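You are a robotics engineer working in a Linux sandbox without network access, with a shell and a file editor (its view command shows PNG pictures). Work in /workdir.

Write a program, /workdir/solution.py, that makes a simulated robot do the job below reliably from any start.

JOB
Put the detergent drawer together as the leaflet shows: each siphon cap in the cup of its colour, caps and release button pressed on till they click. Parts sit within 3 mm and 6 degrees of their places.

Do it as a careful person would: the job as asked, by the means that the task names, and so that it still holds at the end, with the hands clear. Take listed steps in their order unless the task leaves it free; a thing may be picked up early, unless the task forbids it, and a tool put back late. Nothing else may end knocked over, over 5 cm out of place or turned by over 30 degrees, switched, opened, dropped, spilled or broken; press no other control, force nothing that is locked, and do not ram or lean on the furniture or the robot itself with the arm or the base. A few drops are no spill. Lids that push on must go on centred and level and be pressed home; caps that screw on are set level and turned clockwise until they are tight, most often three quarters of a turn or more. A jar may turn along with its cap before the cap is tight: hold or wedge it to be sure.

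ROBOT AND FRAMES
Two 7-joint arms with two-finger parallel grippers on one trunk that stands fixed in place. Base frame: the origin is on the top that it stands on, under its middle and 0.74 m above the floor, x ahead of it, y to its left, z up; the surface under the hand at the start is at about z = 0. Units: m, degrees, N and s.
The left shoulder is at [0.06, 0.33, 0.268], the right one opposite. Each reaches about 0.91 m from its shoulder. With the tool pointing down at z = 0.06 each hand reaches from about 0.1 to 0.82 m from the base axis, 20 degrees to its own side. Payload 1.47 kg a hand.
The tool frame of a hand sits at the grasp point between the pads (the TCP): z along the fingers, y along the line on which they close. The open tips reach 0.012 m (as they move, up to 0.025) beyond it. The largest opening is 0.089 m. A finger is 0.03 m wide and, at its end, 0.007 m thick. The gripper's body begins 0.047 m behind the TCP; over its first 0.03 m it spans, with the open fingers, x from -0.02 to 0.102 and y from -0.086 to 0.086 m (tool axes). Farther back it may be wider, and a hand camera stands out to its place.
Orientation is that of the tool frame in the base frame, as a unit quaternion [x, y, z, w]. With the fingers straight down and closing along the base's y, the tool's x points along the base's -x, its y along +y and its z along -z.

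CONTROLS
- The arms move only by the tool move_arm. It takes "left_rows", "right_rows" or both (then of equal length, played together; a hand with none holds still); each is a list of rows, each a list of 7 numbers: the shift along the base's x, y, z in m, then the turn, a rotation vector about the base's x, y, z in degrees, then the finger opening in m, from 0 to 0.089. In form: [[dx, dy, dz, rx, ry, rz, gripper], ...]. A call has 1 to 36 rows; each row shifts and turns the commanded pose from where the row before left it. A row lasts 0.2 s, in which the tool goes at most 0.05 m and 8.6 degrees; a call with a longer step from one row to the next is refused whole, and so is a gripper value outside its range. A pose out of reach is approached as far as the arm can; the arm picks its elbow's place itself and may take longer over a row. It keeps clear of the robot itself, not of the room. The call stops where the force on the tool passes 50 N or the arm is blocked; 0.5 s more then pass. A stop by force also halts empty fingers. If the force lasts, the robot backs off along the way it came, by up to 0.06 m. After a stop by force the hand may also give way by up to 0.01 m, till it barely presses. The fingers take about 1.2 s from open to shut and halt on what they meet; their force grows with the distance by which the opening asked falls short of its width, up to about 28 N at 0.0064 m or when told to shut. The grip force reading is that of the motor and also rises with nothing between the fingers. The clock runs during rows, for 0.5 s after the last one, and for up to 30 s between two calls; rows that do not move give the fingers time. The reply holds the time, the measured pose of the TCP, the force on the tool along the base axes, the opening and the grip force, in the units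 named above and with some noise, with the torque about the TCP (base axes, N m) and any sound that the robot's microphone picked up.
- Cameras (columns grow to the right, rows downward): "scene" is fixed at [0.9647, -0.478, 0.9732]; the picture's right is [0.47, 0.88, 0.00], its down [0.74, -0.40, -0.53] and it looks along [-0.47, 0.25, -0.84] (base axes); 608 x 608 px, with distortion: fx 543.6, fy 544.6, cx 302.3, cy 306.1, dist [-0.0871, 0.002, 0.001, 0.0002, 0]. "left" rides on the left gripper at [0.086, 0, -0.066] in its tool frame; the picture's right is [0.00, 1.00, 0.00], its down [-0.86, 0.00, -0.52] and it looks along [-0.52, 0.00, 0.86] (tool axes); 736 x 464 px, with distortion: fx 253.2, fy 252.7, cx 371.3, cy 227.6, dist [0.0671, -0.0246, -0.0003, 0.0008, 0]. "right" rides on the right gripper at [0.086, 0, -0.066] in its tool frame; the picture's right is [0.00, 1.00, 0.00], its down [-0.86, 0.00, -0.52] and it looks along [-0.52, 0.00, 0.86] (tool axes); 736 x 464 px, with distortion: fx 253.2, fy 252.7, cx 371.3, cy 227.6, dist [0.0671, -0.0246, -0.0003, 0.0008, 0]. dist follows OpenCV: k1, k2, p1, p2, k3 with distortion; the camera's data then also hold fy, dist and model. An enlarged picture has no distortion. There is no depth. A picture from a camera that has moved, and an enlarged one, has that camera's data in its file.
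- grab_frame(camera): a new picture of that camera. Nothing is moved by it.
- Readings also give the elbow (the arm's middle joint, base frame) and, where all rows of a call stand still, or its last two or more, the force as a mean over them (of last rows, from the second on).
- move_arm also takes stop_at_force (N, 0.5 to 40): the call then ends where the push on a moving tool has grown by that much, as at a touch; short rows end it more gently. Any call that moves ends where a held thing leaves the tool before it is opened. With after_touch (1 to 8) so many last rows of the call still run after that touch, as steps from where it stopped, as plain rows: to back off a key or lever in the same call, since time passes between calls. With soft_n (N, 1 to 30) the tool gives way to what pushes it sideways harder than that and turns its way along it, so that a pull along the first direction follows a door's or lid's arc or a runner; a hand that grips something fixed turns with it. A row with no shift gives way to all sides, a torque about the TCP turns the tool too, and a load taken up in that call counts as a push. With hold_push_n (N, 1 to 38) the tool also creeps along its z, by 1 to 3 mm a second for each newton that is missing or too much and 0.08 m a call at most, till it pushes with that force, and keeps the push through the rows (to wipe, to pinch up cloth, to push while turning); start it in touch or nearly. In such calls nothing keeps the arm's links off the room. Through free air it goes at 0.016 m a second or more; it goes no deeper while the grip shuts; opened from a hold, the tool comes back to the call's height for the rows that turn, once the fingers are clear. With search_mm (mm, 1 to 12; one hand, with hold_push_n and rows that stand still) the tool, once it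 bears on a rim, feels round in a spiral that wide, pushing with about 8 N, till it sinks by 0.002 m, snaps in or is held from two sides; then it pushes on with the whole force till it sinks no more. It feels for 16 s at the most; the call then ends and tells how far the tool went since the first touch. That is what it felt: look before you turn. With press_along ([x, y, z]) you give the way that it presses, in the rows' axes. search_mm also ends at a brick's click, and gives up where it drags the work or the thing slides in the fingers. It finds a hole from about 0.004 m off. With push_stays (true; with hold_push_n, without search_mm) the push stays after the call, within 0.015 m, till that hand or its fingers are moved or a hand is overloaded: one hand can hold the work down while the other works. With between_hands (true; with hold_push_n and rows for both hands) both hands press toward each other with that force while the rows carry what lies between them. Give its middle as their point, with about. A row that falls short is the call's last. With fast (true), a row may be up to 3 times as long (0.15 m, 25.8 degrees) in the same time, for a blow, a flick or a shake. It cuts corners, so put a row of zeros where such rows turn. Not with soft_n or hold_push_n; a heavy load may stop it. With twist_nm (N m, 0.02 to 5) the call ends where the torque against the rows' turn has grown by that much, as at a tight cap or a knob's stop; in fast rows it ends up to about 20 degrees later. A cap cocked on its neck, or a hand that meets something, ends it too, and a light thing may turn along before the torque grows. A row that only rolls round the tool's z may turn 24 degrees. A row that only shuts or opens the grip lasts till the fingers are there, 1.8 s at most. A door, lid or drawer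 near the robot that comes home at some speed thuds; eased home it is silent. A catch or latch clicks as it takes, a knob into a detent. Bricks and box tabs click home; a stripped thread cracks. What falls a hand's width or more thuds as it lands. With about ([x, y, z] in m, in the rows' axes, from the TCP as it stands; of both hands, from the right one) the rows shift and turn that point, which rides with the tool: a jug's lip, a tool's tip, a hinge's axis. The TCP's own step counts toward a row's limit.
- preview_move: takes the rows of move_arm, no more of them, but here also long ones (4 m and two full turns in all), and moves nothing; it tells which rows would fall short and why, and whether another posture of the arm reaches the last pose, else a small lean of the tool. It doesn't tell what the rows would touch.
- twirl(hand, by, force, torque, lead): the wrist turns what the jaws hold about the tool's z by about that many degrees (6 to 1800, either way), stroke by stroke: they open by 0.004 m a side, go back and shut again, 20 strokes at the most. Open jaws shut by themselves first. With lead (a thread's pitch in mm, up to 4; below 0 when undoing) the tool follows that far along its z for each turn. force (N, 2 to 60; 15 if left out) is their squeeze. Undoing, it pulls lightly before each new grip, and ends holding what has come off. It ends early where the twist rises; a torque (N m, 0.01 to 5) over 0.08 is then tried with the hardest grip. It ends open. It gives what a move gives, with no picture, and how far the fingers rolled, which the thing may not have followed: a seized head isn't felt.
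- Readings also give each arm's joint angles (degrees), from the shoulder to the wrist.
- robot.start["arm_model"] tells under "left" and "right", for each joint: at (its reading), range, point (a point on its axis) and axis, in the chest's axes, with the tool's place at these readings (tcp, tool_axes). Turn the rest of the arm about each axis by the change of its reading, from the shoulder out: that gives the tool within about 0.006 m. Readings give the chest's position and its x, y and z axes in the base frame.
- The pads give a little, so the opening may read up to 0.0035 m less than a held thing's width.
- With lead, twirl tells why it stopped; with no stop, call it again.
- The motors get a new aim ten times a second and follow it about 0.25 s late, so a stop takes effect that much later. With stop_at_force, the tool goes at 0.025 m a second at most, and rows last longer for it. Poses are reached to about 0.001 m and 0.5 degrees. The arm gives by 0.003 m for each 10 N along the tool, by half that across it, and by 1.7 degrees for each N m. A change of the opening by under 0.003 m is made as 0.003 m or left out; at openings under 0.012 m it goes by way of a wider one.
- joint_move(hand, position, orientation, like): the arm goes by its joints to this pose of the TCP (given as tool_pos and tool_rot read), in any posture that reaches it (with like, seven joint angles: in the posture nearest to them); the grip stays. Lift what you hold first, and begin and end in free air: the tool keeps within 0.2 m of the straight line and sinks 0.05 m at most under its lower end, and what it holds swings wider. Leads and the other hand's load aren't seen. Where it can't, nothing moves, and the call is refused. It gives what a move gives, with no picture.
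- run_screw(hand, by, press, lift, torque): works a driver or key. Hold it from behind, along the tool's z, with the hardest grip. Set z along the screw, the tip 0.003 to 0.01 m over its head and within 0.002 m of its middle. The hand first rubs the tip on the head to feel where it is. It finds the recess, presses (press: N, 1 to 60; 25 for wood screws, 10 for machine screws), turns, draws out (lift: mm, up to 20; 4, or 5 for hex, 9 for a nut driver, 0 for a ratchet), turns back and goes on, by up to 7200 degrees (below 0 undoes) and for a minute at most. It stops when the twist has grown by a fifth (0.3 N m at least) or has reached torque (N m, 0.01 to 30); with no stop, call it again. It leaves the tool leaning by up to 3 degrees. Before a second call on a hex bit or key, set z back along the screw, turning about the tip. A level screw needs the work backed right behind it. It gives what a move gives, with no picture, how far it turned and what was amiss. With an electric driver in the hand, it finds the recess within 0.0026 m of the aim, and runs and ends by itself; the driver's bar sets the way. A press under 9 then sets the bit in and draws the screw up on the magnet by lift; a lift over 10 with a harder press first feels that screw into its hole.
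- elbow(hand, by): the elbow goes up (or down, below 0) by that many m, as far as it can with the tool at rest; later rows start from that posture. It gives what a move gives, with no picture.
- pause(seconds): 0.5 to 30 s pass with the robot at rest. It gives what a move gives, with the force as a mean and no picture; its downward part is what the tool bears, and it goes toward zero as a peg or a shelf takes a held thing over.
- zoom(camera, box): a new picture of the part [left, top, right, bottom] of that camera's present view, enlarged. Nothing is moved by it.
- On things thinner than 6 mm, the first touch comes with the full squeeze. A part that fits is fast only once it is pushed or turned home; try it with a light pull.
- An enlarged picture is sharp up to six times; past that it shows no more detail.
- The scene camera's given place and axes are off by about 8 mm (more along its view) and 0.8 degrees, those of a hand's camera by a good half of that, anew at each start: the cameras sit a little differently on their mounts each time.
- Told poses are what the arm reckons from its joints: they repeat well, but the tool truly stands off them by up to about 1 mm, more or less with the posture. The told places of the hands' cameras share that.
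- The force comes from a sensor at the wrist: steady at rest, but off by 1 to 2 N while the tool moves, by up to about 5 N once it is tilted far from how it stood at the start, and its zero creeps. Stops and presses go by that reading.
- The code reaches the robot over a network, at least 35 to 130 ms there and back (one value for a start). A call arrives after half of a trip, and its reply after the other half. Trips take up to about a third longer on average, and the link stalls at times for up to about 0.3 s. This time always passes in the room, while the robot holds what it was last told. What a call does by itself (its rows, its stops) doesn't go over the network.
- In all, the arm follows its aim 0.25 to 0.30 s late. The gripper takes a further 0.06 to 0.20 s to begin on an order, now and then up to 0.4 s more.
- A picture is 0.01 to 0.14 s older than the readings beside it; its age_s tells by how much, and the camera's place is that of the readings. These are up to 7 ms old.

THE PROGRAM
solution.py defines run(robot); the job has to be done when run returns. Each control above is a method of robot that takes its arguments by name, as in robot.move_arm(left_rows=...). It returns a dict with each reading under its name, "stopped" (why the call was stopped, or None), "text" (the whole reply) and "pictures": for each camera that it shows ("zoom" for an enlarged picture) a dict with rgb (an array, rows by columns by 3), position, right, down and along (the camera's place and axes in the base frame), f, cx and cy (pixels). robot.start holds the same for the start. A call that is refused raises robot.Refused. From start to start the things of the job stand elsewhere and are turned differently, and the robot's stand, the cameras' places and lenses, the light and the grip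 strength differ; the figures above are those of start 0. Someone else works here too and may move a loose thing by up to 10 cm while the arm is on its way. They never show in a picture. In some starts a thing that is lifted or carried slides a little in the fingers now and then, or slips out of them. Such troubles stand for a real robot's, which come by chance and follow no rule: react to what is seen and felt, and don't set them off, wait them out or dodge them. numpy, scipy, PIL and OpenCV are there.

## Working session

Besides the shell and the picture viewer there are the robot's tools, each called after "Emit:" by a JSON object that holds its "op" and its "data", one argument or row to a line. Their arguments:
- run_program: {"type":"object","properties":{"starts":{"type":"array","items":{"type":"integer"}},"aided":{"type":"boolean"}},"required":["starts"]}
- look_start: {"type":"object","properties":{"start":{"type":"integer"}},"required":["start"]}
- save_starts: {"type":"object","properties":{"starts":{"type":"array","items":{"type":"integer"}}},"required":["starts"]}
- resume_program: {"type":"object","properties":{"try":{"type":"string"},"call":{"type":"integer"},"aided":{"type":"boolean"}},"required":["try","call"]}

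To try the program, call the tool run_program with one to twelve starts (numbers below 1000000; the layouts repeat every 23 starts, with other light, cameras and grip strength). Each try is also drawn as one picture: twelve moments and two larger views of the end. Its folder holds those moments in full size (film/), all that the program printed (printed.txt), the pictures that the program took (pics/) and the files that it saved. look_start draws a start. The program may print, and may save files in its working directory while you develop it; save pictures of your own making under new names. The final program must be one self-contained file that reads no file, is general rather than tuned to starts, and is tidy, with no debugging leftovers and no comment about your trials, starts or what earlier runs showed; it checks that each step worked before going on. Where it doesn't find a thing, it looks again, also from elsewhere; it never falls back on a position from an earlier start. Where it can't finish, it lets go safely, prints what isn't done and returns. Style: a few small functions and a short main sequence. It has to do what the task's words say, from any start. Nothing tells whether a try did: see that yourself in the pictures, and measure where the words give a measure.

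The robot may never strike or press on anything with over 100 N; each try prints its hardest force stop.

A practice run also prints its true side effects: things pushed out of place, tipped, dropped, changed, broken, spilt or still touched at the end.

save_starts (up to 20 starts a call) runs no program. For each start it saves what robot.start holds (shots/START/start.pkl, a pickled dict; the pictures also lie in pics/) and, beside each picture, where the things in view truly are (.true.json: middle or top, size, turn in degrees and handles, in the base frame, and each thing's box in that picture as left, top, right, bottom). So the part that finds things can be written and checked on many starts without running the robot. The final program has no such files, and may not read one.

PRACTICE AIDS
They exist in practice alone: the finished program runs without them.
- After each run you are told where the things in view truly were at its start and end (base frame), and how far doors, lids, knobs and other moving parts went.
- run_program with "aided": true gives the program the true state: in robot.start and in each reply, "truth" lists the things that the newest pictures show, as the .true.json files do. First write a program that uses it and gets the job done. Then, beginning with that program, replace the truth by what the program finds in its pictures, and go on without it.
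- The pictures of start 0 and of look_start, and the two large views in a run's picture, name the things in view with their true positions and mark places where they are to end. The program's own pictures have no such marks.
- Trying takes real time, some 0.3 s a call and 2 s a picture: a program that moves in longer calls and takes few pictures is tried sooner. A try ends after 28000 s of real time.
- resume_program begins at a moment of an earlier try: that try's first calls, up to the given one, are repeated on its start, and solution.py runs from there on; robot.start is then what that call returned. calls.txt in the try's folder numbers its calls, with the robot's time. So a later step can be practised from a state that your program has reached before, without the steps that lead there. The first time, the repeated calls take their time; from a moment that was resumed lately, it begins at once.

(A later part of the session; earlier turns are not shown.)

```bash
cd /workdir; W=220 tmp/lg 049_start341 | grep -v "FACE\|IDENTIFY" | sed -n 136,215p | cut -c1-220; cat src/f_job.py
```

```text
[87 145 474] fit drawer q0.92 e1570 c[394. 212.4 22.3] yaw56.4 z[0.0, 0.0, 1.0] d[0.9 0.9 -0.] r[0. 0.1 0.5] ERR[1. -0.6 -0.7] yaw56.0 tilt0
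[88 145 475] fit divider q0.87 e369 c[396.6 215.9 31.3] yaw-123.7 z[0.0, -0.01, 1.0] d[0.6 0.5 -0.1] r[0.3 0.2 -0.1] ERR[0.6 -1.1 -0.7] yaw56.0 tilt0
[88 145 475] fit divider q0.95 e308 c[395.1 216.6 28.2] yaw-124.5 z[-0.03, -0.01, 1.0] d[-0.2 1.9 -3.2] r[0.5 -1.4 -0.4] ERR[-0.9 -0.4 -3.8] yaw56.0 tilt0
[88 145 476] fit divider q0.91 e308 c[395.3 217.1 28.] yaw-125.2 z[-0.04, -0.03, 1.0] d[-0. 2.3 -3.3] r[1.4 -1.9 -1.] ERR[-0.7 0.1 -4.] yaw56.0 tilt0
[88 145 476] -> True 0.9 [0.8 -0.2 -0.1]
[88 145 476] FIT_PART flap
[88 145 476] PICK_UP
[88 145 476] APPROACH
[89 149 486] joint_move l dq1.8 q[62 -19 2 153 1 46 32] -> p [204.2 33.1 134.1] F [0.2 0. -0.2] w88.7 g0.1 
[89 149 487] LOOK flap
[90 149 489] rec flap q0.47 e-5 c[195.9 31.7 2.] yaw149.3 z[-0.51, -0.86, 0.0] ERR[-9.1 -2.3 -33.] yaw-31.0 tilt0
[90 149 489] fit flap q0.66 e49 c[205.2 33.2 33.7] yaw58.6 z[0.01, -0.0, 1.0] d[-0.1 1.2 -1.] r[0.2 0.2 -0.2] ERR[0.2 -0.8 -1.3] yaw-31.0 tilt0
[90 149 489] fit flap q0.66 e50 c[205.4 33.1 34.] yaw58.6 z[0.01, -0.0, 1.0] d[0.1 1.1 -0.8] r[0.2 0.2 -0.2] ERR[0.4 -0.9 -1.] yaw-31.0 tilt0
[92 152 493] mv l n5 d[0.2 1.3 -40.4] r[0.1 0.2 -0.1] o32.0 -> p [205.1 34.9 94.] F [0.2 -0.2 -0.2] w31.9 g0.1 
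[93 152 494] fit flap q0.79 e94 c[204.2 33.3 32.3] yaw58.5 z[0.0, 0.0, 1.0] d[-1.2 0.2 -1.7] r[-0.1 -0.1 -0.1] ERR[-0.8 -0.7 -2.7] yaw-31.0 tilt0
[93 152 494] fit flap q0.72 e72 c[205.1 33.1 33.6] yaw58.4 z[0.01, -0.0, 1.0] d[-0.2 -0. -0.4] r[0. 0. -0.2] ERR[0.1 -0.9 -1.4] yaw-31.0 tilt0
[94 152 496] mv l n1 d[-1.3 -0.4 -2.1] r[-0.1 -0. -0.2] o32.0 -> p [202.9 34.4 91.5] F [0.2 -0.2 -0.4] w31.9 g0.2 
[95 155 501] mv l n6 d[0.9 0.1 -22.8] r[-0.2 0. -0.2] o32.0 saf=5 -> p [204. 33.9 70.9] F [0.2 0.1 0.2] w31.9 g0.0 stopped in row 6 (left hand): force by as much as was asked; the commanded pose now lies on the row's lin
[95 155 501] PRINT flap: the hand met something on its way down
[95 155 501] RECOVER
[96 156 503] mv l n1 d[0. 0. 0.] o39.9 -> p [204. 33.9 70.8] F [0.2 -0.1 -0.2] w40.0 g0.0 
[97 157 505] mv l n4 d[0. 0. 42.8] o39.9 -> p [203.8 34.5 113.9] F [0.5 -0.3 -0.3] w40.0 g0.1 
[98 158 508] mv l n1 d[0. 0. 0.] o89.0 -> p [203.8 34.6 113.6] F [0.3 -0.1 -0.4] w88.7 g0.1 
[98 158 508] RUMMAGE flap [204.2 33.3 18.]
[99 160 512] joint_move l dq1.0 q[63 -22 1 151 1 50 18] -> p [203.8 34.2 153.9] F [0.2 0. -0.5] w88.7 g0.1 
[101 164 522] joint_move l dq0.8 q[30 -26 33 151 18 53 140] -> p [203.7 34.6 154.3] F [0.1 0. -0.3] w88.7 g0.1 
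[103 170 536] joint_move l dq0.9 q[65 -22 -1 151 0 50 -71] -> p [203.3 34.1 153.6] F [0.3 -0.1 -0.2] w88.7 g0.1 
[104 170 549] UNEARTH [41, 42, 43] cpu10 flap q0.63 e103 c[205.4 33.5 33.8] yaw58.7 z[0.0, 0.01, 1.0] ERR[0.4 -0.5 -1.2] yaw-31.0 tilt0
[104 170 549] PICK_UP
[104 170 549] APPROACH
[105 185 577] joint_move l dq0.3 q[65 -20 -2 153 0 46 -147] -> p [204.7 35. 134.7] F [0.1 0. -0.2] w88.7 g0.1 
[105 185 578] LOOK flap
[106 185 580] fit flap q0.70 e59 c[206.4 33. 32.3] yaw58.1 z[0.0, 0.01, 1.0] d[1. -0.5 -1.5] r[-0.1 0. -0.6] ERR[1.4 -1. -2.7] yaw-31.0 tilt0
[106 185 580] fit flap q0.73 e69 c[206.1 33.3 33.2] yaw57.9 z[0.0, 0.01, 1.0] d[0.7 -0.2 -0.6] r[-0.3 -0. -0.8] ERR[1.1 -0.7 -1.8] yaw-31.0 tilt0
[108 187 584] mv l n5 d[0.8 -0.1 -41.6] r[-0.4 -0.2 -1.2] o32.0 -> p [205.5 35. 93.3] F [0.2 -0.2 -0.2] w32.5 g0.0 
[109 187 585] fit flap q0.84 e110 c[206.5 33.2 32.5] yaw58.5 z[0.0, 0.0, 1.0] d[0.4 -0.1 -0.6] r[0.5 0.1 0.6] ERR[1.5 -0.8 -2.5] yaw-31.0 tilt0
[109 187 585] fit flap q0.80 e97 c[206.3 33.3 32.8] yaw58.4 z[0.0, 0.01, 1.0] d[0.2 -0. -0.4] r[0.2 -0. 0.5] ERR[1.3 -0.7 -2.2] yaw-31.0 tilt0
[110 189 590] mv l n7 d[0.4 -0.8 -24.3] r[0.4 0.3 0.6] o32.0 saf=5 -> p [207. 33.6 70.7] F [0.2 0.1 0.6] w32.5 g0.1 stopped in row 7 (left hand): force by as much as was asked; the commanded pose now lies on the row's li
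[110 189 590] PRINT flap: the hand met something on its way down
[110 189 590] RECOVER
[111 190 593] mv l n1 d[0. 0. 0.] o40.5 -> p [206.9 33.6 70.6] F [0.1 -0.2 -0.2] w40.3 g0.1 
[112 192 597] mv l n4 d[0. 0. 43.] o40.5 -> p [206.6 34.2 114.1] F [0.3 -0.1 -0.3] w40.3 g0.0 
[113 193 600] mv l n1 d[0. 0. 0.] o89.0 -> p [206.6 34. 114.] F [0.3 -0.1 -0.2] w88.7 g0.1 
[113 193 600] RUMMAGE flap [206.5 33.2 18.]
[114 195 605] joint_move l dq1.8 q[95 -25 -31 151 -16 52 -149] -> p [206. 33.9 154.2] F [0.2 -0.1 -0.3] w88.7 g0.0 
[116 199 616] joint_move l dq0.3 q[64 -22 0 151 0 50 -26] -> p [206.1 34.3 153.7] F [0.5 -0.2 0.1] w88.7 g0.1 
[118 203 626] joint_move l dq2.7 q[61 -22 3 151 1 50 108] -> p [206. 34.3 153.8] F [0.1 -0.1 -0.3] w88.7 g0.1 
[119 203 639] UNEARTH [46, 47, 48] cpu10 flap q0.48 e-23 c[209. 30. 47.3] yaw-121.4 z[-0.12, 0.07, -0.99] ERR[4. -4. 12.3] yaw-31.0 tilt1
[119 203 639] LOOK_ROUND flap 0
[120 215 660] joint_move l dq3.4 q[60 -29 3 127 1 82 107] -> p [205.6 33.7 329.6] F [0.4 -0.1 -0.3] w88.7 g0.1 
[122 220 672] joint_move l dq0.5 q[64 -29 0 128 0 82 -71] -> p [205.4 34.1 328.9] F [0.2 -0.1 -0.3] w88.7 g0.1 
[124 220 676] RUMMAGE flap [183.5 -42.9 18.]
[125 223 681] joint_move l dq2.7 q[69 -9 3 140 0 49 -64] -> p [183.5 -42.1 153.8] F [0.4 -0.1 -0.4] w88.7 g0.0 
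[127 227 692] joint_move l dq2.3 q[67 -9 5 140 1 49 71] -> p [183.3 -42.1 154.] F [0.4 -0.1 -0.4] w88.7 g0.0 
[129 230 699] joint_move l dq3.9 q[60 -8 -5 141 25 51 129] -> p [224.1 -18.5 145.3] F [0.8 0.2 -0.7] w88.7 g0.0 
[130 230 709] UNEARTH [52, 53, 54] cpu8 flap q0.52 e26 c[205.3 32.9 44.1] yaw-120.9 z[0.01, -0.03, 1.0] ERR[0.3 -1.1 9.1] yaw-31.0 tilt1
[130 230 709] RUMMAGE flap [200.8 21.1 18.]
[131 240 728] joint_move l dq2.6 q[59 -20 7 150 3 50 153] -> p [199.4 22.5 153.5] F [0.3 0.2 -0.3] w88.7 g0.0 
[133 246 741] joint_move l dq1.1 q[64 -20 1 150 1 50 -70] -> p [200.2 21.8 153.6] F [0.4 -0.1 -0.4] w88.7 g0.0 
[135 249 750] joint_move l dq3.9 q[60 -20 5 150 2 50 19] -> p [201.1 22. 154.] F [0.3 -0.1 -0.3] w88.7 g0.0 
[136 249 762] UNEARTH [55, 56, 57] cpu10 flap q0.48 e-16 c[205.3 33.9 29.4] yaw60.0 z[0.03, -0.07, -1.0] ERR[0.3 -0.1 -5.6] yaw-31.0 tilt1
[136 249 762] RUMMAGE flap [224.1 20.7 9.7]
[137 260 783] joint_move l dq0.2 q[59 -16 3 148 1 48 16] -> p [223.6 21.2 146.1] F [0.3 -0.1 -0.3] w88.7 g0.0 
[139 265 794] joint_move l dq4.1 q[55 -17 7 148 3 48 150] -> p [223.2 21.4 146.] F [0.4 -0.1 -0.2] w88.7 g0.1 
[141 272 812] joint_move l dq0.5 q[62 -17 0 149 0 48 -118] -> p [223.4 21.5 145.8] F [0.3 -0.2 -0.2] w88.7 g0.0 
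[142 272 826] UNEARTH [58, 59, 60] cpu12 flap q0.59 e80 c[205.7 33.3 34.2] yaw58.5 z[0.0, -0.0, 1.0] ERR[0.7 -0.7 -0.8] yaw-31.0 tilt1
[142 272 826] RUMMAGE flap [113.6 91.2 15.6]
[143 286 852] joint_move l dq0.4 q[77 -44 0 166 0 57 -103] -> p [112.9 92. 151.8] F [0.3 -0.2 -0.1] w88.7 g0.1 
[145 289 860] joint_move l dq0.5 q[51 -47 27 165 22 61 -31] -> p [113.3 91.9 152.1] F [0.3 -0.3 -0.2] w88.7 g0.1 
[147 293 871] joint_move l dq0.2 q[41 -18 20 148 17 68 96] -> p [153.5 69.1 143.5] F [0.8 0. -0.2] w88.7 g0.1 
[148 293 884] UNEARTH [61, 62, 63] cpu10 flap q0.46 e-31 c[202. 33.6 45.6] yaw-120.1 z[-0.1, -0.01, 0.99] ERR[-3. -0.4 10.6] yaw-31.0 tilt1
[148 293 884] LOOK_ROUND flap 1
[149 305 905] joint_move l dq1.1 q[32 -32 24 127 13 84 141] -> p [205.3 34. 329.4] F [0.2 -0.3 -0.4] w88.7 g0.0 
[151 309 915] joint_move l dq3.6 q[60 -29 3 128 2 82 17] -> p [206.2 34.4 329.5] F [0.3 -0.1 -0.1] w88.7 g0.1 
[153 309 919] RUMMAGE flap [201.5 30.1 18.]
[154 312 924] joint_move l dq1.6 q[63 -22 2 151 1 50 19] -> p [201.2 31.1 154.] F [0.1 -0.1 0.] w88.7 g0.0 
[156 316 935] joint_move l dq0.3 q[32 -25 33 151 17 52 141] -> p [201.1 31.7 154.1] F [0.1 -0.1 0.] w88.7 g0.1 
[158 322 950] joint_move l dq1.3 q[66 -22 -1 151 0 50 -115] -> p [201.4 31.3 153.8] F [0.1 -0.2 -0.3] w88.7 g0.1 
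[159 322 965] UNEARTH [67, 68, 69] cpu10 flap q0.47 e-23 c[204.5 33.9 32.] yaw-119.4 z[-0.23, 0.17, 0.96] ERR[-0.5 -0.1 -3.] yaw-31.0 tilt1
[159 322 965] RUMMAGE flap [183.6 -42.6 18.]


# ---------------------------------------------------------------- handling

TOUCH = 5
IN_PLACE = 2.5


def approach(bench, planner):
    """Brings the hand over the part and makes sure of its pose. Returns the grasp's number and the tool's pose."""
    arm, part = bench.arm, planner.part
    for _ in range(6):
        planner.look_ahead()
        cost, number, tool = planner.best_pick(part.T)
        if np.isinf(cost):
            if planner.daring:
                break
            planner.dare()
            continue
        width, planned = planner.grasps.width[number], part.T
        postures, cost = planner.reach(tool[None], hand_boxes(width, min(89, width + PLAY)))
        if np.isfinite(cost[0]):
            if arm.clearance(postures, arm.boxes())[0] < 15:
                arm.open_to(width + PLAY)
            arm.travel(postures[0])
            stayed = bench.look(part)
            if part.apart(planned, part.T) > 4:
                continue
            if not stayed:
                arm.travel(postures[0])
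            tool = part.twin(part.T, planned) @ inv(planned) @ tool
            if arm.can_dip(tool):
                return number, tool
            arm.bar(postures[0])
        planner.shun(number, 3)
    roomy = planner.roomy
    pushing = (planner.fetched or not roomy) and not over_seat(part) and planner.best_push()
    if roomy and not pushing:
        raise OutOfReach('it is out of reach')
    part.known, part.astray = False, True
    if pushing:
        push(arm, *pushing)
    raise Setback('the fingers had no room to take it')


def push(arm, tool, posture, shift):
    """Pushes a part out of a corner with the shut fingertips."""
    arm.open_to(0)
    arm.travel(posture)
    if arm.can_dip(tool) and arm.move(tool, 25, stop_at_force=TOUCH):
        arm.move(shift @ tool, 15, stop_at_force=4)
    arm.withdraw()


def pick_up(bench, planner):
    """Takes the part and lifts it."""
    arm, part = bench.arm, planner.part
    number, tool = approach(bench, planner)
    width, grip = planner.grasps.width[number], inv(planner.grasps.tool[number])
    part.T = before = tool @ grip
    planner.shun(number, .2)
    fingers = carry(tool, corners(hand_boxes(width, min(89, width + PLAY))[:2]))
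    clear = carry(part.T, corners(part.outer))[:, 2].max() - fingers[:, 2].min() + 8
    arm.opening = min(89, width + PLAY)
    arm.move(raised(tool, clear), 50)
    if not bench.track(part, [2 * UNMOVED, ON_TABLE * .6]) or part.apart(before, part.T) > 4:
        part.known = False
        planner.shun(number, .5)
        raise Setback('it is not where it was')
    tool = part.twin(part.T, before) @ inv(grip)
    if norm(difference(arm.T, tool)[0][:2]) > 1.2 or abs(arm.width - arm.opening) > 1.5:
        arm.move(raised(tool, clear))
    part.known, part.astray = False, True
    if not arm.move(tool, 20, stop_at_force=TOUCH) and norm(difference(arm.T, tool)[0]) > 2:
        raise Setback('the hand met something on its way down')
    arm.open_to(0)
    if not -4 < arm.width - width < 2.5 or arm.width < .6:
        raise Setback('the fingers missed it')
    arm.load, arm.grip, arm.held = part, grip, arm.width
    part.known, part.astray = True, False
    if over_seat(part):
        draw_out(bench)
    arm.rise()
    bench.track_load()


def draw_out(bench):
    """Lifts the held part off its seat. If the drawer comes along, puts it back and lets go."""
    arm, part, start = bench.arm, bench.arm.load, bench.arm.T
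    arm.move(raised(start, max(30, part.home()[2, 3] + part.entry + 4 - part.T[2, 3])), 30)
    if not bench.track(bench.drawer, [UNMOVED, ON_TABLE * .6]):
        arm.move(start, 15, stop_at_force=8)
        part.known, part.astray = False, True
        let_go(arm)
        raise Setback('it sticks in the drawer')


def let_go(arm):
    """Opens the fingers a little and draws them straight up."""
    arm.load = None
    if arm.opening < 80:
        arm.open_to(arm.width + PLAY)
    arm.withdraw()


def set_down(bench, planner):
    """Puts the held part on a free place, so that it can be taken anew."""
    arm, part = bench.arm, planner.part
    posture, target, last = planner.best_set_down()
    arm.travel(posture)
    for height in (12, 3):
        part.known = bench.track_load()
        height = height if part.known else 40
        if not arm.move(raised(part.twin(target, part.T) @ inv(arm.grip), height), 80, stop_at_force=8):
            break
    arm.move(raised(arm.T, -3 - height), 4 + height / 4, stop_at_force=2)
    part.T = part.twin(last, part.T)
    if not part.known or part.apart(target, last) > 1:
        part.known, part.astray = False, True
    let_go(arm)


def line_up(bench, part, offset):
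    """Holds the part at an offset from its seat, by sight of both."""
    arm = bench.arm
    for _ in range(4):
        bench.track_drawer()
        view = bench.view_of(part, *[part.host] * (part.host is not bench.drawer))
        if part.host is not bench.drawer:
            bench.track(part.host, [SNUG], view)
        if not bench.track_load(view):
            return False
        target = pose(offset) @ part.twin(part.home(), part.T)
        off = part.apart(part.T, target)
        if off > .5:
            arm.move(target @ inv(arm.grip), 80)
        if off < 3:
            return True


def lower(arm, depth):
    """Lowers the held part by feel, and wiggles it where it catches. Tells whether it went down by depth."""
    goal = arm.T[2, 3] - depth
    for size in (1, 1.5, 2, None):
        arm.move(raised(arm.T, goal - arm.T[2, 3]), 6, stop_at_force=2.5)
        if arm.T[2, 3] < goal + 2.5 or not size:
            return arm.T[2, 3] < goal + 4
        arm.wiggle(size, 2.5)
        arm.move(raised(arm.T, 1.5))


def insert(bench, part, posture, height):
    """Lowers the held part into its seat and lets go there, or where it jams past halfway. Tells whether it went in.

    Later attempts aim a little nearer to the camera and farther from it, as that is what the camera tells least well.
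    """
    arm, height = bench.arm, max(height, 6 * part.clicks)
    arm.travel(posture)
    for aside in (0, 2, -2):
        if not line_up(bench, part, aside * unit(arm.T[:3, 0] * [1, 1, 0]) + (part.entry + 4) * Z):
            break
        down = lower(arm, part.entry + 4 - height)
        bench.track_load()
        if over_seat(part, 1 if down else .5):
            let_go(arm)
            return True
        draw_out(bench)
    return False


def over_seat(part, share=1):
    """Whether the part stands about straight in its seat, with at most that share of the way in still to go."""
    home = part.twin(part.home(), part.T)
    shift = part.centre() - part.centre(home)
    return norm(shift[:2]) < 4 and shift[2] < share * part.entry and norm(difference(home, part.T)[1]) < 7


def press(arm, part, tool, posture):
    """Presses the part home with the shut fingertips. Tells whether it clicked, or was felt at the right height."""
    above = max(0, part.T[2, 3] - part.home()[2, 3]) + 6
    arm.open_to(0)
    arm.travel(posture)
    arm.move(raised(tool, above), 40)
    for force in (25, 40, None) if part.clicks else (10, 25):
        arm.move(raised(arm.T, tool[2, 3] - 20 - arm.T[2, 3]), 8, **{'stop_at_force': force} if force else {})
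        home = arm.clicked or abs(arm.T[2, 3] - tool[2, 3]) < 2
        if arm.clicked or home and not part.clicks:
            break
    arm.withdraw()
    return home


def look_at_seat(bench, part):
    """Measures the drawer and a part that should be in its seat. Tells whether the part was seen."""
    bench.track_drawer()
    tries = [(part.twin(part.home(), part.T), SNUG, 0), (part.T, LOOSE, 1), (part.T, ASKEW, 1)]
    found = best_fit(bench.view_of(part, margin=12), part, tries, bench.others(part))
    if found.quality > SEEN:
        part.seen_at(found.T)
    return found.quality > SEEN


def settle(bench, planner):
    """Makes sure that a part over its seat is home: by sight, and by pressing if it has to click or is in doubt."""
    part = planner.part
    seen = look_at_seat(bench, part)
    if not seen or part.clicks or part.apart(part.T, part.home()) > IN_PLACE:
        pressing = over_seat(part) and planner.best_press()
        if not (pressing and press(bench.arm, part, *pressing)):
            part.known, part.astray = seen and not pressing, True
            return False
        part.T = part.twin(part.home(), part.T)
    bench.drawer.riders.append(part)
    return True


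def fetch(bench, planner):
    """Has the other arm move the part to where the working arm can take it."""
    planner.fetched = True
    try:
        bench.change_arms()
        if (bench.arm.mount == np.eye(4)).all():
            bench.calibrate()
        pick_up(bench, planner)
        set_down(bench, planner)
    finally:
        put_away(bench.arm)
        bench.change_arms()


def fit_part(bench, part):
    """Works on one part till it is seen in its seat."""
    arm, planner = bench.arm, Planner(bench, part)
    for _ in range(16):
        try:
            bench.find([bench.drawer] if part.astray or arm.load else [bench.drawer, part])
            if not (part.known or arm.load):
                bench.find_stray(part)
            if not arm.load and over_seat(part) and settle(bench, planner):
                return
            if not arm.load:
                try:
                    pick_up(bench, planner)
                except OutOfReach:
                    fetch(bench, planner)
                    continue
            number = planner.held()
            direct = planner.direct[number] < planner.onward[number] + .5
            seating = direct and planner.best_seating()
            if not (seating and insert(bench, part, *seating)):
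                planner.shun(number, 2 * direct)
                set_down(bench, planner)
        except (Setback, bench.robot.Refused) as setback:
            print(f'{part.name}: {setback}')
            recover(arm)
    raise Setback(f'the {part.name} could not be fitted')


def recover(arm):
    """Gets the hand clear after a setback."""
    with contextlib.suppress(Setback):
        if arm.load:
            return arm.rise()
    with contextlib.suppress(Setback):
        if not arm.load:
            let_go(arm)


def put_away(arm):
    """Lowers whatever the hand still holds till it rests on something, and lets go."""
    with contextlib.suppress(Setback):
        if arm.load:
            arm.move(raised(arm.T, -arm.T[2, 3]), 12, stop_at_force=3)
            arm.load.known, arm.load = False, None
    recover(arm)


def run(robot):
    bench = Bench(robot)
    try:
        bench.take_stock()
        for part in bench.parts:
            fit_part(bench, part)
    except (Setback, robot.Refused) as setback:
        print(f'{setback}; not done:', ', '.join(part.name for part in bench.parts if part not in bench.drawer.riders))
    put_away(bench.arm)
```

```bash
cd /workdir; W=220 tmp/lg 049_start341 | grep -v "FACE\|IDENTIFY" | sed -n 216,275p | cut -c1-200; sed -n '/^def make_drawer/,$p' src/a_base.py
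```

```text
[160 335 987] joint_move l dq3.2 q[68 -9 3 140 1 49 -109] -> p [183.7 -41.2 154.2] F [0.2 -0.2 -0.1] w88.7 g0.0 
[162 339 997] joint_move l dq3.0 q[65 -9 6 140 1 49 26] -> p [183.2 -41. 153.6] F [0.1 -0.3 -0.2] w88.7 g0.0 
[164 342 1004] joint_move l dq2.1 q[63 -9 8 140 2 49 115] -> p [183.5 -40.5 154.1] F [0.2 -0.2 -0.1] w88.7 g0.0 
[165 342 1021] UNEARTH [70, 71, 72] cpu13 flap q0.69 e176 c[205.6 33.5 33.5] yaw58.8 z[0.01, -0.0, 1.0] ERR[0.6 -0.5 -1.5] yaw-31.0 tilt1
[165 342 1021] PICK_UP
[165 342 1021] APPROACH
[166 361 1056] joint_move l dq1.5 q[63 -19 1 153 1 47 32] -> p [205.6 35. 134.5] F [0.2 -0.3 -0.1] w88.7 g0.1 
[166 361 1057] LOOK flap
[167 361 1059] fit flap q0.66 e47 c[204.3 33.3 31.9] yaw58.9 z[0.02, -0.0, 1.0] d[-1.3 -0.2 -1.7] r[0. 0.2 0.1] ERR[-0.7 -0.7 -3.1] yaw-31.0 tilt1
[167 361 1059] fit flap q0.64 e42 c[205.3 33.2 33.4] yaw58.8 z[0.01, -0.01, 1.0] d[-0.2 -0.3 -0.1] r[0.3 0.1 0.] ERR[0.3 -0.8 -1.6] yaw-31.0 tilt1
[169 363 1062] mv l n5 d[-1.1 -0.4 -42.3] r[0.1 0.4 -0.2] o32.0 -> p [204.4 33.8 91.7] F [0.2 -0.1 -0.2] w31.9 g0.0 
[170 363 1064] fit flap q0.73 e79 c[204.5 33.2 32.] yaw58.7 z[0.01, -0.0, 1.0] d[0.2 -0.1 0.1] r[0.1 -0.4 -0.2] ERR[-0.5 -0.8 -3.] yaw-31.0 tilt1
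[170 363 1064] fit flap q0.72 e75 c[204.5 33.2 32.] yaw58.7 z[0.01, -0.0, 1.0] d[0.2 -0.1 0.1] r[0.1 -0.2 -0.2] ERR[-0.5 -0.8 -3.] yaw-31.0 tilt1
[171 365 1068] mv l n6 d[-0.3 0.7 -23.] r[-0. -0.5 0.] o32.0 saf=5 -> p [204.5 33.8 70.6] F [0.3 0.6 3.5] w32.5 g1.0 
[172 366 1072] mv l n1 d[0. 0. 0.] o0.0 -> p [204.8 34.1 71.] F [-0.5 0.9 5.8] w23.9 g28.0 
[173 368 1079] mv l n6 d[0. 0. 82.8] o0.0 -> p [203.7 35. 152.3] F [0.2 -0.3 -0.2] w23.9 g28.3 
[174 368 1080] fit flap q0.81 e97 c[204.1 32.8 114.3] yaw58.6 z[0.0, -0.0, 1.0] d[-0.1 -0.9 -1.3] r[-0. -0.2 0.1] ERR[0.1 -1.2 -1.7] yaw-31.0 tilt1
[174 368 1080] fit flap q0.81 e101 c[204.1 32.8 112.3] yaw58.6 z[0.05, -0.03, 1.0] d[-0.1 -0.9 0.8] r[1.6 2.3 0.1] ERR[0.1 -1.2 -3.7] yaw-31.0 tilt1
[174 368 1080] fit flap q0.80 e93 c[203.9 32.9 113.7] yaw58.7 z[0.01, -0.01, 1.0] d[-0.3 -0.8 -1.9] r[0.2 0.2 0.1] ERR[-0.1 -1.1 -2.3] yaw-31.0 tilt1
[174 368 1080] fit flap q0.79 e92 c[204.2 32.7 112.4] yaw58.6 z[0.05, -0.03, 1.0] d[-0. -1. -3.1] r[1.6 2.3 0.] ERR[0.2 -1.3 -3.6] yaw-31.0 tilt1
[174 368 1080] grasp w 24.0 cost 2.6 onward 1.1 lean 1.0
[174 368 1080] INSERT flap
[175 370 1090] joint_move l dq0.8 q[15 -9 -1 140 0 50 70] -> p [440.5 233.7 155.3] F [0.2 -0.1 -0.4] w23.9 g27.7 
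[175 370 1091] LINE_UP flap [0. 0. 46.]
[176 370 1093] fit drawer q0.86 e1340 c[394.2 212.6 22.6] yaw56.4 z[-0.0, 0.0, 1.0] d[0.2 0.2 0.3] r[-0.1 -0. -0.] ERR[1.2 -0.4 -0.4] yaw56.0 tilt0
[176 370 1093] fit drawer q0.86 e1353 c[394.2 212.6 22.6] yaw56.4 z[-0.0, 0.0, 1.0] d[0.1 0.2 0.2] r[-0.1 -0. -0.] ERR[1.2 -0.4 -0.4] yaw56.0 tilt0
[177 370 1096] fit flap q0.86 e111 c[441.8 233. 117.9] yaw146.4 z[0.01, 0.02, 1.0] d[0.4 0.9 0.4] r[-1. 0.6 -0.1] ERR[0.8 -1. -1.1] yaw56.0 tilt1
[177 370 1096] fit flap q0.88 e118 c[441.8 233.1 118.] yaw146.3 z[0.02, 0.02, 1.0] d[0.4 1. 4.5] r[-1.1 0.7 -0.2] ERR[0.8 -0.9 -1.] yaw56.0 tilt1
[177 370 1096] fit flap q0.88 e115 c[441.9 233.1 118.1] yaw146.3 z[0.02, 0.02, 1.0] d[0.5 1. 0.5] r[-1.1 0.8 -0.2] ERR[0.9 -0.9 -0.9] yaw56.0 tilt1
[177 370 1096] fit flap q0.88 e115 c[441.8 233.1 118.1] yaw146.3 z[0.02, 0.02, 1.0] d[0.5 1. 0.5] r[-1.1 0.7 -0.2] ERR[0.8 -0.9 -0.9] yaw56.0 tilt1
[178 373 1103] mv l n3 d[0.5 -1.3 -41.4] r[1.2 -0.8 -0.] o0.0 -> p [441.5 233.7 114.1] F [0.1 0. -0.2] w23.9 g28.0 
[179 373 1104] fit drawer q0.83 e1135 c[394.3 212.6 22.8] yaw56.4 z[-0.0, 0.0, 1.0] d[0.1 -0. 0.1] ERR[1.3 -0.4 -0.2] yaw56.0 tilt0
[179 373 1105] fit drawer q0.83 e1132 c[394.3 212.6 22.7] yaw56.4 z[-0.0, 0.0, 1.0] d[0.1 -0. 0.1] ERR[1.3 -0.4 -0.3] yaw56.0 tilt0
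[180 373 1107] fit flap q0.87 e108 c[444. 233.5 76.9] yaw146.3 z[-0.0, -0.0, 1.0] d[0. 0.1 0.1] ERR[1. -0.5 -1.1] yaw56.0 tilt1
[180 373 1107] fit flap q0.86 e108 c[444. 233.5 76.9] yaw146.4 z[-0.0, 0.0, 1.0] d[0. 0.1 4.1] ERR[1. -0.5 -1.1] yaw56.0 tilt1
[180 373 1107] fit flap q0.87 e108 c[444. 233.5 76.9] yaw146.4 z[-0.0, 0.0, 1.0] d[0. 0.2 0.1] ERR[1. -0.5 -1.1] yaw56.0 tilt1
[180 373 1107] fit flap q0.87 e108 c[444.1 233.5 76.9] yaw146.3 z[-0.0, -0.0, 1.0] d[0. 0.2 0.1] ERR[1.1 -0.5 -1.1] yaw56.0 tilt1
[181 374 1110] mv l n1 d[-0.9 -0.9 -0.1] r[-0.1 0.2 0.1] o0.0 -> p [441.2 232.6 114.1] F [0.3 -0.1 -0.2] w23.9 g27.9 
[181 374 1110] LOWER
[182 382 1133] mv l n34 d[0. 0. -40.] o0.0 saf=2.5 -> p [441.6 232.2 72.6] F [0. -0.2 -0.4] w23.9 g28.0 
[183 382 1135] fit flap q0.72 e40 c[443. 231.8 35.2] yaw145.2 z[0.01, -0.01, 1.0] d[-0.7 -0.3 -0.2] r[0.4 0.2 -1.1] ERR[0. -1.2 -1.8] yaw56.0 tilt1
[183 382 1135] fit flap q0.71 e38 c[442.9 231.6 34.9] yaw145.1 z[0.01, -0.01, 1.0] d[-0.9 -0.5 3.5] r[0.5 0.1 -1.1] ERR[-0.1 -1.4 -2.1] yaw56.0 tilt1
[183 382 1135] fit flap q0.76 e45 c[442.6 231.3 34.8] yaw145.1 z[0.02, -0.01, 1.0] d[-1.2 -0.7 -0.6] r[0.2 0.7 -1.1] ERR[-0.4 -1.7 -2.2] yaw56.0 tilt1
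[183 382 1135] fit flap q0.51 e3 c[444.9 233.6 38.6] yaw142.2 z[0.09, -0.0, 1.0] d[1.2 1.6 3.2] r[-0.3 4.8 -3.9] ERR[1.9 0.6 1.6] yaw56.0 tilt1
[184 383 1138] mv l n1 d[0. 0. 0.] o31.9 -> p [441.6 232.2 72.7] F [0.1 -0.2 -0.3] w31.9 g0.0 
[185 384 1141] mv l n3 d[0. 0. 41.3] o31.9 -> p [441.6 232.3 115.] F [0.1 -0.1 -0.4] w31.9 g0.1 
[186 386 1144] mv l n1 d[0. 0. 0.] o89.0 -> p [441.7 232.2 114.8] F [0.1 -0.1 -0.4] w88.7 g0.1 
[186 386 1144] -> True 4.9 [-0.5 0.6 4.4]
[186 386 1144] LOOK_AT_SEAT flap
[187 386 1146] fit drawer q0.79 e1260 c[394.5 212.8 22.7] yaw56.5 z[-0.0, 0.0, 1.0] d[0.2 0.2 -0.] r[-0.1 -0. 0.1] ERR[0.5 -1.2 -0.3] yaw56.0 tilt0
[187 386 1146] fit drawer q0.79 e1266 c[394.5 212.8 22.7] yaw56.5 z[-0.0, 0.0, 1.0] d[0.2 0.2 -0.] r[-0.1 -0. 0.1] ERR[0.5 -1.2 -0.3] yaw56.0 tilt0
[188 386 1148] fit flap q0.86 e104 c[443.6 232.9 30.3] yaw146.9 z[-0.0, 0.01, 1.0] d[0.5 0.1 -0.3] r[-0.4 -0.1 0.3] ERR[0.6 -1.1 -0.7] yaw56.0 tilt0
[188 386 1148] fit flap q0.88 e104 c[443. 233.4 30.7] yaw145.7 z[0.03, -0.0, 1.0] d[-0. 1.7 -4.5] r[-0.3 1. 0.6] ERR[0. -0.6 -0.3] yaw56.0 tilt0
[188 386 1148] fit flap q0.85 e95 c[443.8 232.2 29.6] yaw147.8 z[-0.02, 0.02, 1.0] d[0.7 0.5 -5.5] r[-1.8 -1.8 2.6] ERR[0.8 -1.8 -1.4] yaw56.0 tilt0
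[188 386 1148] -> True 0.8 [-0.4 -0.3 -0.3]
[188 386 1148] FIT_PART blue cup
[188 386 1148] PICK_UP
[188 386 1148] APPROACH
[189 390 1154] joint_move l dq2.9 q[91 -46 -25 168 -21 57 18] -> p [148.4 107.9 134.3] F [0.5 -0.3 0.] w88.7 g0.1 
[189 390 1155] LOOK blue cup
def make_drawer():
    boxes = tray(100, 60, 46, 4) + [(x - 1.5, x + 1.5, 9, 57, 4, 16, .5) for x in (54, -6, -90)]
    for s in (-1, 1):
        boxes += [(91 * end, 97 * end, 2.4 * s, 5.4 * s, 4, 46, .5) for end in (-1, 1)]
        boxes += [(40 + 2.4 * s, 40 + 5.4 * s, -57, -51, 4, 46, .5), (40 + 2.4 * s, 40 + 5.4 * s, -51, -8, 4, 14, .5),
                  (-104, -100, 36 * s - 3, 36 * s + 3, 0, 42, .5), (-107, -104, 36 * s - 7, 36 * s + 7, 0, 42, .5)]
    drawer = Thing('drawer', 'white', boxes, [(76, 31, post(9, 4, 26) + post(4, 26, 38) + [(0, 38)])])
    del drawer.rests[1:]
    return drawer


def make_block():
    rails = [(-60, 60, y + 2.4 * s, y + 9 * s, 8, 20, .5) for y in (-22, 22) for s in (-1, 1)]
    return Thing('block', 'table', [(-75, 75, -36, 36, 0, 8, .5), *rails], symmetry=180)


def make_plate(name, colour, drawer, seat, x, height, tab, top):
    boxes = [(-x, x, -2, 2, 0, height, .5), (-tab, tab, -2, 2, height, top, .5)]
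    handles = [(0, boxes[1], 0), (1, (-tab, tab, -2, 2, 0, top), 4), (2, (-tab, tab, -2, 2, 0, top), 3)]
    handles += [(0, boxes[0], 2)] if x < 40 else []
    part = Part(name, colour, drawer, seat, 42, 12, handles, boxes=boxes, symmetry=180)
    part.rests.insert(0, pose(8 * Z))
    return part


def make_cup(name, colour, drawer, seat, x, stem):
    handles = [(0, (s * x, s * (x - 3), -16, 16, 14, 32), 0) for s in (-1, 1)]
    handles += [(1, (stem - 4, stem + 4, -4, 4, 8, 25), 0)]
    handles += [(axis, (-x, x, -26.5, 26.5, 0, 32), 1) for axis in (0, 1)]
    shape = dict(boxes=tray(x, 26.5, 32, 3), rounds=[(stem, 0, post(4, 3, 26) + [(0, 26)])])
    return Part(name, colour, drawer, seat, 56, 9, handles, **shape)


def make_cap(name, colour, host, seat, radius, length, entry):
    outline = [(4.3, 3), (4.3, .9), (5.2, 0), (radius, 0), (radius, length - 1.5), (radius - 1.5, length), (0, length)]
    handles = [(1, (-4, 4, -radius, radius, length - 20, length - 1.5), 0), (1, (-4, 4, -radius, radius, 0, 20), 3),
               (2, (-6, 6, -6, 6, 0, length), 4)]
    return Part(name, colour, host, seat, entry, 9, handles, clicks=True, rounds=[(0, 0, outline)], symmetry=1)


def make_cover(drawer):
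    boxes = [(-70, 70, -26.5, 26.5, 0, 4, 0), (1, 7, -18, 18, 4, 18, 1.3)]
    holes = [(x, 0, [(r + 1, 4), (r, 4), (r, 0), (r + 1, 0)])
             for x, r in ((-54, 8.7), (-22, 14.8), (28, 11.8), (55, 8.7))]
    handles = [(0, boxes[1], 0), (1, boxes[1], 3)] + [(1, (x - 20, x + 20, -26.5, 26.5, 0, 4), 3) for x in (-50, 0, 50)]
    return Part('cover', 'white', drawer, pose([-18, 29.5, 36]), 24, 6, handles, boxes=boxes, rounds=holes)


def make_front(drawer):
    boxes = [(-12, 0, -70, 70, 0, 58, 2.5), (-19, -12, -40, 40, 42, 50, 1)]
    for y in (-36, 36):
        boxes += [(0, 7, y + 3.6 * s, y + 10.4 * s, 0, 42, 0) for s in (-1, 1)]
        boxes += [(0, 7, y - 10.4, y + 10.4, 42, 45, 0)]
    handles = [(0, (-19, 0, -16, 16, 42, 50), 0)] + [(0, (-12, 0, y - 16, y + 16, 40, 56), 0) for y in (-52, 0, 52)]
    handles += [(1, boxes[1], 2), (2, (-10, -2, -16, 16, 0, 58), 2)]
    handles += [(1, (0, 7, y - 10.4, y + 10.4, 15, 45), 2) for y in (-36, 36)]
    return Part('front', 'white', drawer, pose([-107.4, 0, .5]), 46, 8, handles, boxes=boxes)


def make_parts(drawer):
    """The parts in the leaflet's order."""
    blue = make_cup('blue cup', 'blue', drawer, pose([-48, 29.5, 4]), 40, -24)
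    green = make_cup('green cup', 'green', drawer, pose([24, 29.5, 4]), 28, 13)
    return [make_plate('divider', 'white', drawer, pose([0, 0, 4]), 96.5, 42, 16, 56),
            make_plate('flap', 'orange', drawer, pose([40, -29.5, 4], 90 * Z), 27, 38, 12, 54),
            blue, green,
            make_cap('blue cap', 'blue', blue, pose([-24, 0, 4]), 8, 44, 22),
            make_cap('green cap', 'green', green, pose([13, 0, 4]), 8, 44, 22),
            make_cover(drawer),
            make_cap('button', 'red', drawer, pose([76, 31, 26]), 9, 26, 13),
            make_front(drawer)]
```

```bash
cd /workdir; cat src/e_plan.py; grep -n "^ *9[45] \|^ *110 " runs/049_start341/calls.txt | cut -c1-600
```

```text
# ---------------------------------------------------------------- planning

PLAY = 8
Grasp = namedtuple('Grasp', 'tool width cost')
Stand = namedtuple('Stand', 'first last down_cost up_cost')


def grasps_of(part):
    """The ways to hold a part: the tool's poses in the part's frame, the widths, and costs for a poor hold."""
    found, least_area = [], 36 if len(part.twins) > 2 else 9
    for axis, box, extra in part.handles:
        middle, half = as_boxes([box])[0]
        width, face = 2 * half[axis], np.where(np.arange(3) == axis, 0, half)
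        patch = np.unique(np.array(list(itertools.product(np.linspace(-.93, .93, 14), repeat=3))) * face, axis=0)
        upright = pose(turn=[-90 * Z, 0 * Z, 90 * X][axis]) @ spins(180)[:, None] @ spins(15, Y)
        turns, depth, aside = (np.array(column) for column in zip(*itertools.product(
            upright.reshape(-1, 4, 4), range(3, 19, 2), range(-12, 13, 6))))
        tip = fingertip(width)
        tools = turns @ pose(np.c_[aside, 0 * depth, depth - tip - abs(turns[:, :3, 2]) @ face])
        local = carry(inv(tools), patch)
        on_pad = (abs(local[..., 0]) < 15.5) & (abs(local[..., 2] - tip + 19) < 18.5)
        area = on_pad.mean(1) * 4 * face[face > 0].prod()
        tools = pose(middle) @ tools
        free = box_gap(hand_boxes(width, min(89, width + PLAY)), tools, part.boxes) > .25
        off_middle = abs(aside) / 40 + norm((middle - part.middle)[:2]) / 50
        cost = extra + 12 / np.sqrt(area + .1) + 90 / depth ** 2 + off_middle
        found += [Grasp(tools[k], width, cost[k]) for k in np.flatnonzero(free & (area > least_area))]
    return Grasp(*map(np.array, zip(*found)))


class Planner:
    """Weighs the ways to bring one part to its seat. All costs are infinite for what cannot be done."""

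    def __init__(self, bench, part):
        self.bench, self.part, self.grasps = bench, part, grasps_of(part)
        self.twins = part.twins[::15] if len(part.twins) > 2 else part.twins
        self.arm, self.regrasp, self.daring, self.roomy, self.fetched = bench.arm, 3, False, False, False
        self.onward = self.direct = self.stand_cost = self.next_stand = None
        self.stands, self.used = [self.stand(np.array([rest]), 0) for rest in part.stands], []

    def stand(self, poses, risk):
        """A way to put the part down, given by its poses from being let go till it lies still."""
        every = np.arange(len(self.grasps.cost))
        down, up = (self.by_width(self.lean_cost, T @ self.grasps.tool, every) for T in poses[[0, -1]])
        for T in poses[1:4]:
            live = np.flatnonzero(np.isfinite(down))
            down[live] += self.by_width(self.touch_cost, inv(T) @ poses[0] @ self.grasps.tool[live], live)
        return Stand(*pose(-self.part.centre(poses[-1]) * [1, 1, 0]) @ poses[[0, -1]], down + risk, up)

    def dare(self):
        """From now on the part may also be balanced on an edge, or toppled."""
        if not self.daring:
            self.stands += [self.stand(poses, 4 if (poses[0] == poses[-1]).all() else 8) for poses in self.part.falls()]
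        self.daring = True

    def lean_cost(self, tools, boxes):
        """The cost of the tool's lean, on a bare table."""
        lean = np.degrees(np.arccos(np.clip(-tools[:, 2, 2], -1, 1)))
        height = lowest(tools, boxes)
        cost = (lean / 45) ** 2 + lean / 60 + (9 * tools[:, 2, 1]) ** 2 + 4 * (height < .6)
        return np.where((lean < 52) & (height > -1.2), cost, np.inf)

    def crowd_cost(self, tools, boxes):
        """The cost of coming near the other things."""
        gap = np.full(len(tools), 50.)
        for other in self.bench.others(self.part):
            local = inv(other.T) @ tools
            near = np.flatnonzero(box_gap(boxes, local, other.outer) < 12) if norm(local[:, :3, 3]).min() < 350 else []
            if len(near):
                gap[near] = np.minimum(gap[near], box_gap(boxes, local[near], other.boxes))
        return np.where(gap > .8, 1 / np.maximum(gap, .8), np.inf)

    def touch_cost(self, local, boxes):
        """Infinite for the tool poses in the part's frame at which the hand meets the part."""
        return np.where(box_gap(boxes, local, self.part.boxes) > 0, 0, np.inf)

    def overhang_cost(self, tools, which):
        """Infinite for the grasps where the part itself is in the way of the hand coming straight down."""
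        into_part = self.grasps.tool[which] @ inv(tools)
        return sum(self.by_width(self.touch_cost, into_part @ raised(tools, height), which) for height in (9, 20, 35))

    def place_cost(self, tools, boxes):
        cost = self.lean_cost(tools, boxes)
        live = np.isfinite(cost)
        if live.any():
            cost[live] += self.crowd_cost(tools[live], boxes)
        return cost

    def by_width(self, cost_of, tools, which):
        """A cost for the tool poses of the grasps numbered in which, each with the hand opened for that grasp."""
        cost, widths = np.empty(len(tools)), self.grasps.width[which]
        for width in np.unique(widths):
            cost[widths == width] = cost_of(tools[widths == width], hand_boxes(width, min(89, width + PLAY)))
        return cost

    def reach(self, tools, boxes, under=45):
        return self.bench.arm.reach(tools, boxes, HEADROOM + under - tools[:, 2, 3].clip(max=HEADROOM + under - 1))

    def reach_cost(self, tools, boxes):
        """The cost of the arm's posture; nearly equal poses are worked out only once."""
        keys = np.round(tools[:, :3].reshape(len(tools), -1) / ([.1, .1, .1, 25] * 3))
        _, first, back = np.unique(keys, axis=0, return_index=True, return_inverse=True)
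        return self.reach(tools[first], boxes)[1][back.ravel()]

    def release_heights(self, tools, boxes):
        """For tool poses that seat the part: how high over them the fingers have room to let go, and the cost."""
        heights = np.arange(0, self.part.drop + 1, 3)
        cost = np.array([self.place_cost(raised(tools, height), boxes) + height / 8 for height in heights])
        return heights[cost.argmin(0)], cost.min(0) + 2 * self.lean_cost(raised(tools, 50), boxes)

    def pairs(self, T, cost):
        """The tool poses of the grasps with a finite cost, for all twins of the part's pose T; and their numbers."""
        which = np.flatnonzero(np.isfinite(cost))
        return (T @ self.twins[:, None] @ self.grasps.tool[which]).reshape(-1, 4, 4), np.tile(which, len(self.twins))

    def seating_cost(self):
        """What it costs to seat the part directly with each grasp."""
        grasps, part = self.grasps, self.part
        steep = -grasps.tool[:, 2, 2] > (.99 if part.stands[0][2, 2] > .99 else .7)
        tools, which = self.pairs(part.home(), np.where(steep, 0, np.inf))
        cost = self.by_width(lambda *args: self.release_heights(*args)[1], tools, which)
        live = np.isfinite(cost)
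        if live.any():
            cost[live] += self.by_width(self.reach_cost, raised(tools[live], -3), which[live])
        direct = np.full(len(grasps.cost), np.inf)
        np.minimum.at(direct, which, cost)
        return direct

    def look_ahead(self):
        """Works out what it costs to seat the part from each grasp on, directly or by way of set-downs."""
        if self.bench.arm is self.arm:
            self.direct = self.seating_cost()
        _, _, down, up = map(np.array, zip(*self.stands))
        self.onward = self.direct
        for _ in range(4):
            self.stand_cost = (up + self.grasps.cost + self.onward).min(1)
            self.onward = np.minimum(self.direct, (down + self.stand_cost[:, None]).min(0) + self.regrasp)
        self.next_stand = (down + self.stand_cost[:, None]).argmin(0)

    def best_pick(self, T):
        """The best grasp on the part at pose T: its cost to the end, its number and the tool's pose.

        roomy then tells whether the hand would have room for any grasp, within reach or not.
        """
        tools, which = self.pairs(T, self.onward)
        cost = self.by_width(self.lean_cost, tools, which) + (self.grasps.cost + self.onward)[which]
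        best, self.roomy = (np.inf, None, None), False
        order = np.argsort(cost)[:np.isfinite(cost).sum()]
        for chunk in (order[k:k + 150] for k in range(0, len(order), 150)):
            if cost[chunk[0]] + 1 > best[0]:
                break
            total = cost[chunk] + self.by_width(self.crowd_cost, tools[chunk], which[chunk])
            total += self.overhang_cost(tools[chunk], which[chunk])
            chunk, total = chunk[np.isfinite(total)], total[np.isfinite(total)]
            if len(chunk):
                self.roomy = True
                total += self.by_width(self.reach_cost, tools[chunk], which[chunk])
                if total.min() < best[0]:
                    best = total.min(), which[chunk[total.argmin()]], tools[chunk[total.argmin()]]
        return best

    def held(self):
        """The number of the grasp that is most like the present hold."""
        arm = self.bench.arm
        shift, turn = difference(self.grasps.tool, inv(arm.grip))
        return (norm(shift) / 2 + norm(turn) + abs(self.grasps.width - arm.width)).argmin()

    def shun(self, number, cost):
        """Makes a grasp that has failed, and those turned like it, dearer."""
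        turns = self.grasps.tool[:, :3, :3]
        self.grasps.cost[(turns * turns[number]).sum((1, 2)) > 2.99] += cost

    def best_seating(self):
        """For the part as it is held: the posture over the seat and the height at which to let go, or None."""
        arm, part = self.bench.arm, self.part
        tools = part.home() @ self.twins @ inv(arm.grip)
        boxes = hand_boxes(arm.width, arm.width + PLAY)
        heights, cost = self.release_heights(tools, boxes)
        postures, reach_cost = arm.reach(raised(tools, heights), arm.boxes())
        best = (cost + reach_cost).argmin()
        return (postures[best], heights[best]) if np.isfinite(cost + reach_cost)[best] else None

    def best_press(self):
        """The pose of the shut hand that bears on the seated part from above, and the posture over it; or None."""
        part, boxes = self.part, hand_boxes(0, 0)
        on_top = np.array([Z] if part.clicks else [Z, Z + .7 * Y, Z - .7 * Y])
        tops = (part.boxes[:, 0] + part.boxes[:, 1] * on_top[:, None]).reshape(-1, 3)
        local = (pose(tops + fingertip(0) * Z)[:, None] @ spins(30) @ DOWN).reshape(-1, 4, 4)
        tools = part.twin(part.home(), part.T) @ local
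        cost = self.crowd_cost(tools, boxes) + norm(local[:, :2, 3] - part.middle[:2]) / 20 - local[:, 2, 3] / 20
        live = np.flatnonzero(np.isfinite(cost) & (box_gap(boxes, raised(local, 2), part.boxes) > 1.5))
        postures, reach_cost = self.reach(tools[live], boxes) if len(live) else (None, [np.inf])
        best = (cost[live] + reach_cost).argmin() if len(live) else 0
        return (tools[live[best]], postures[best]) if np.isfinite(reach_cost[best]) else None

    def beside(self, spin):
        """Poses of the shut hand, at many leans, from which a push along the x axis of spin meets the part."""
        part, boxes = self.part, hand_boxes(0, 0)
        hands = (LEANS[:, None] @ spins(90) @ DOWN).reshape(-1, 4, 4)
        tips = carry(hands, fingertip(0) * Z)[:, 0]
        hands = pose(-np.c_[tips[:, :2], lowest(hands, boxes)]) @ hands
        hands = (pose([-6 * Y, 0 * Y, 6 * Y])[:, None] @ hands).reshape(-1, 4, 4)
        foot = pose([*part.centre()[:2], lowest(part.T, part.cores) + 2.5]) @ spin
        tools = foot @ pose(-np.arange(part.radius + 45, 0, -2)[:, None] * X)[:, None] @ hands
        free = box_gap(boxes[:4], (inv(part.T) @ tools).reshape(-1, 4, 4), part.boxes).reshape(len(tools), -1) > 1
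        return tools[(free.cumprod(0).sum(0) - 1).clip(0), np.arange(len(hands))]

    def best_push(self):
        """The shut hand's pose beside the part, the posture over it, and a push toward more room; or None."""
        part, boxes, pushes = self.part, hand_boxes(0, 0), []
        for spin in spins(15):
            tools, way = self.beside(spin), pose(np.outer([0, 10, 20, 30], spin[:3, 0]))
            cost = sum(self.crowd_cost(step @ tools, boxes) for step in way) + 4 * (1 + tools[:, 2, 2])
            cost += self.crowd_cost(raised(way[1:] @ part.T, 3), part.cores).sum() + chance.uniform(0, 3)
            tools, cost = tools[np.isfinite(cost)], cost[np.isfinite(cost)]
            if len(cost):
                postures, reach_cost = self.reach(tools, boxes)
                cost += reach_cost + self.reach(way[-1] @ tools, boxes)[1]
                pushes.append((cost.min(), tools[cost.argmin()], postures[cost.argmin()], way[-1]))
        pushes = sorted((push for push in pushes if np.isfinite(push[0])), key=lambda push: push[0])[:5]
        totals = [cost + min(self.best_pick(shift @ part.T)[0], 40) for cost, *_, shift in pushes]
        return pushes[np.argmin(totals)][1:] if pushes else None

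    def free_spots(self, shunned):
        """A few roomy places on the table that lie well within the arm's reach."""
        bench = self.bench
        spots = np.array(list(itertools.product(range(0, 800, 25), range(-800, 800, 25), [0])), float)
        spots = spots[bench.inside(spots) > self.part.radius + 100]
        solids = [(other.T, other.outer) for other in bench.others(self.part)] + bench.arm.room
        room = np.min([ball_gap(carry(inv(T), spots[:, None] + 15 * Z), 0, boxes) for T, boxes in solids], 0)
        room = np.minimum(room, norm(spots) - 100)
        stretch = np.maximum(0, abs(norm(spots - bench.arm.base) - 400) - 80)
        score = np.minimum(room, self.part.radius + 80) - stretch / 2
        score -= norm(spots - self.part.centre()) / 25 + sum(50 * (norm(spots - spot) < 60) for spot in shunned)
        for _ in range(8):
            best = score.argmax()
            yield spots[best]
            score[norm(spots - spots[best]) < 60] = -np.inf

    def best_set_down(self):
        """For the part as it is held: the posture over a good place to put it, and its first and last pose there."""
        arm, index = self.bench.arm, self.next_stand[self.held()]
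        self.regrasp += 2
        self.look_ahead()
        best, good = (np.inf, None), min(self.stand_cost[index], 99) + 3
        for rank, spot in enumerate(self.free_spots([spot for spot, used in self.used if used == index])):
            firsts, lasts = (pose(spot) @ spins(30) @ T for T in self.stands[index][:2])
            tools = firsts @ inv(arm.grip)
            boxes = np.vstack([hand_boxes(arm.width, min(89, arm.width + PLAY)), arm.boxes()[-1:]])
            postures, cost = arm.reach(tools, boxes)
            cost += 5 * self.crowd_cost(tools, boxes + [0 * Z, [4, 4, 0]]) + rank / 5
            for k in np.argsort(cost)[:np.isfinite(cost).sum()]:
                total = cost[k] + min(self.best_pick(lasts[k])[0], 99)
                if total < best[0]:
                    best = total, postures[k], firsts[k], lasts[k]
                good += .15
                if best[0] < good:
                    break
            if best[0] < good:
                break
        if best[1] is None:
            self.dare()
            self.look_ahead()
            raise Setback('no place to put it down')
        self.used.append((self.part.centre(best[3]) * [1, 1, 0], index))
        return best[1:]
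94:94 152.5 s move_arm
95:95 154.6 s move_arm
110:110 189.2 s move_arm
```

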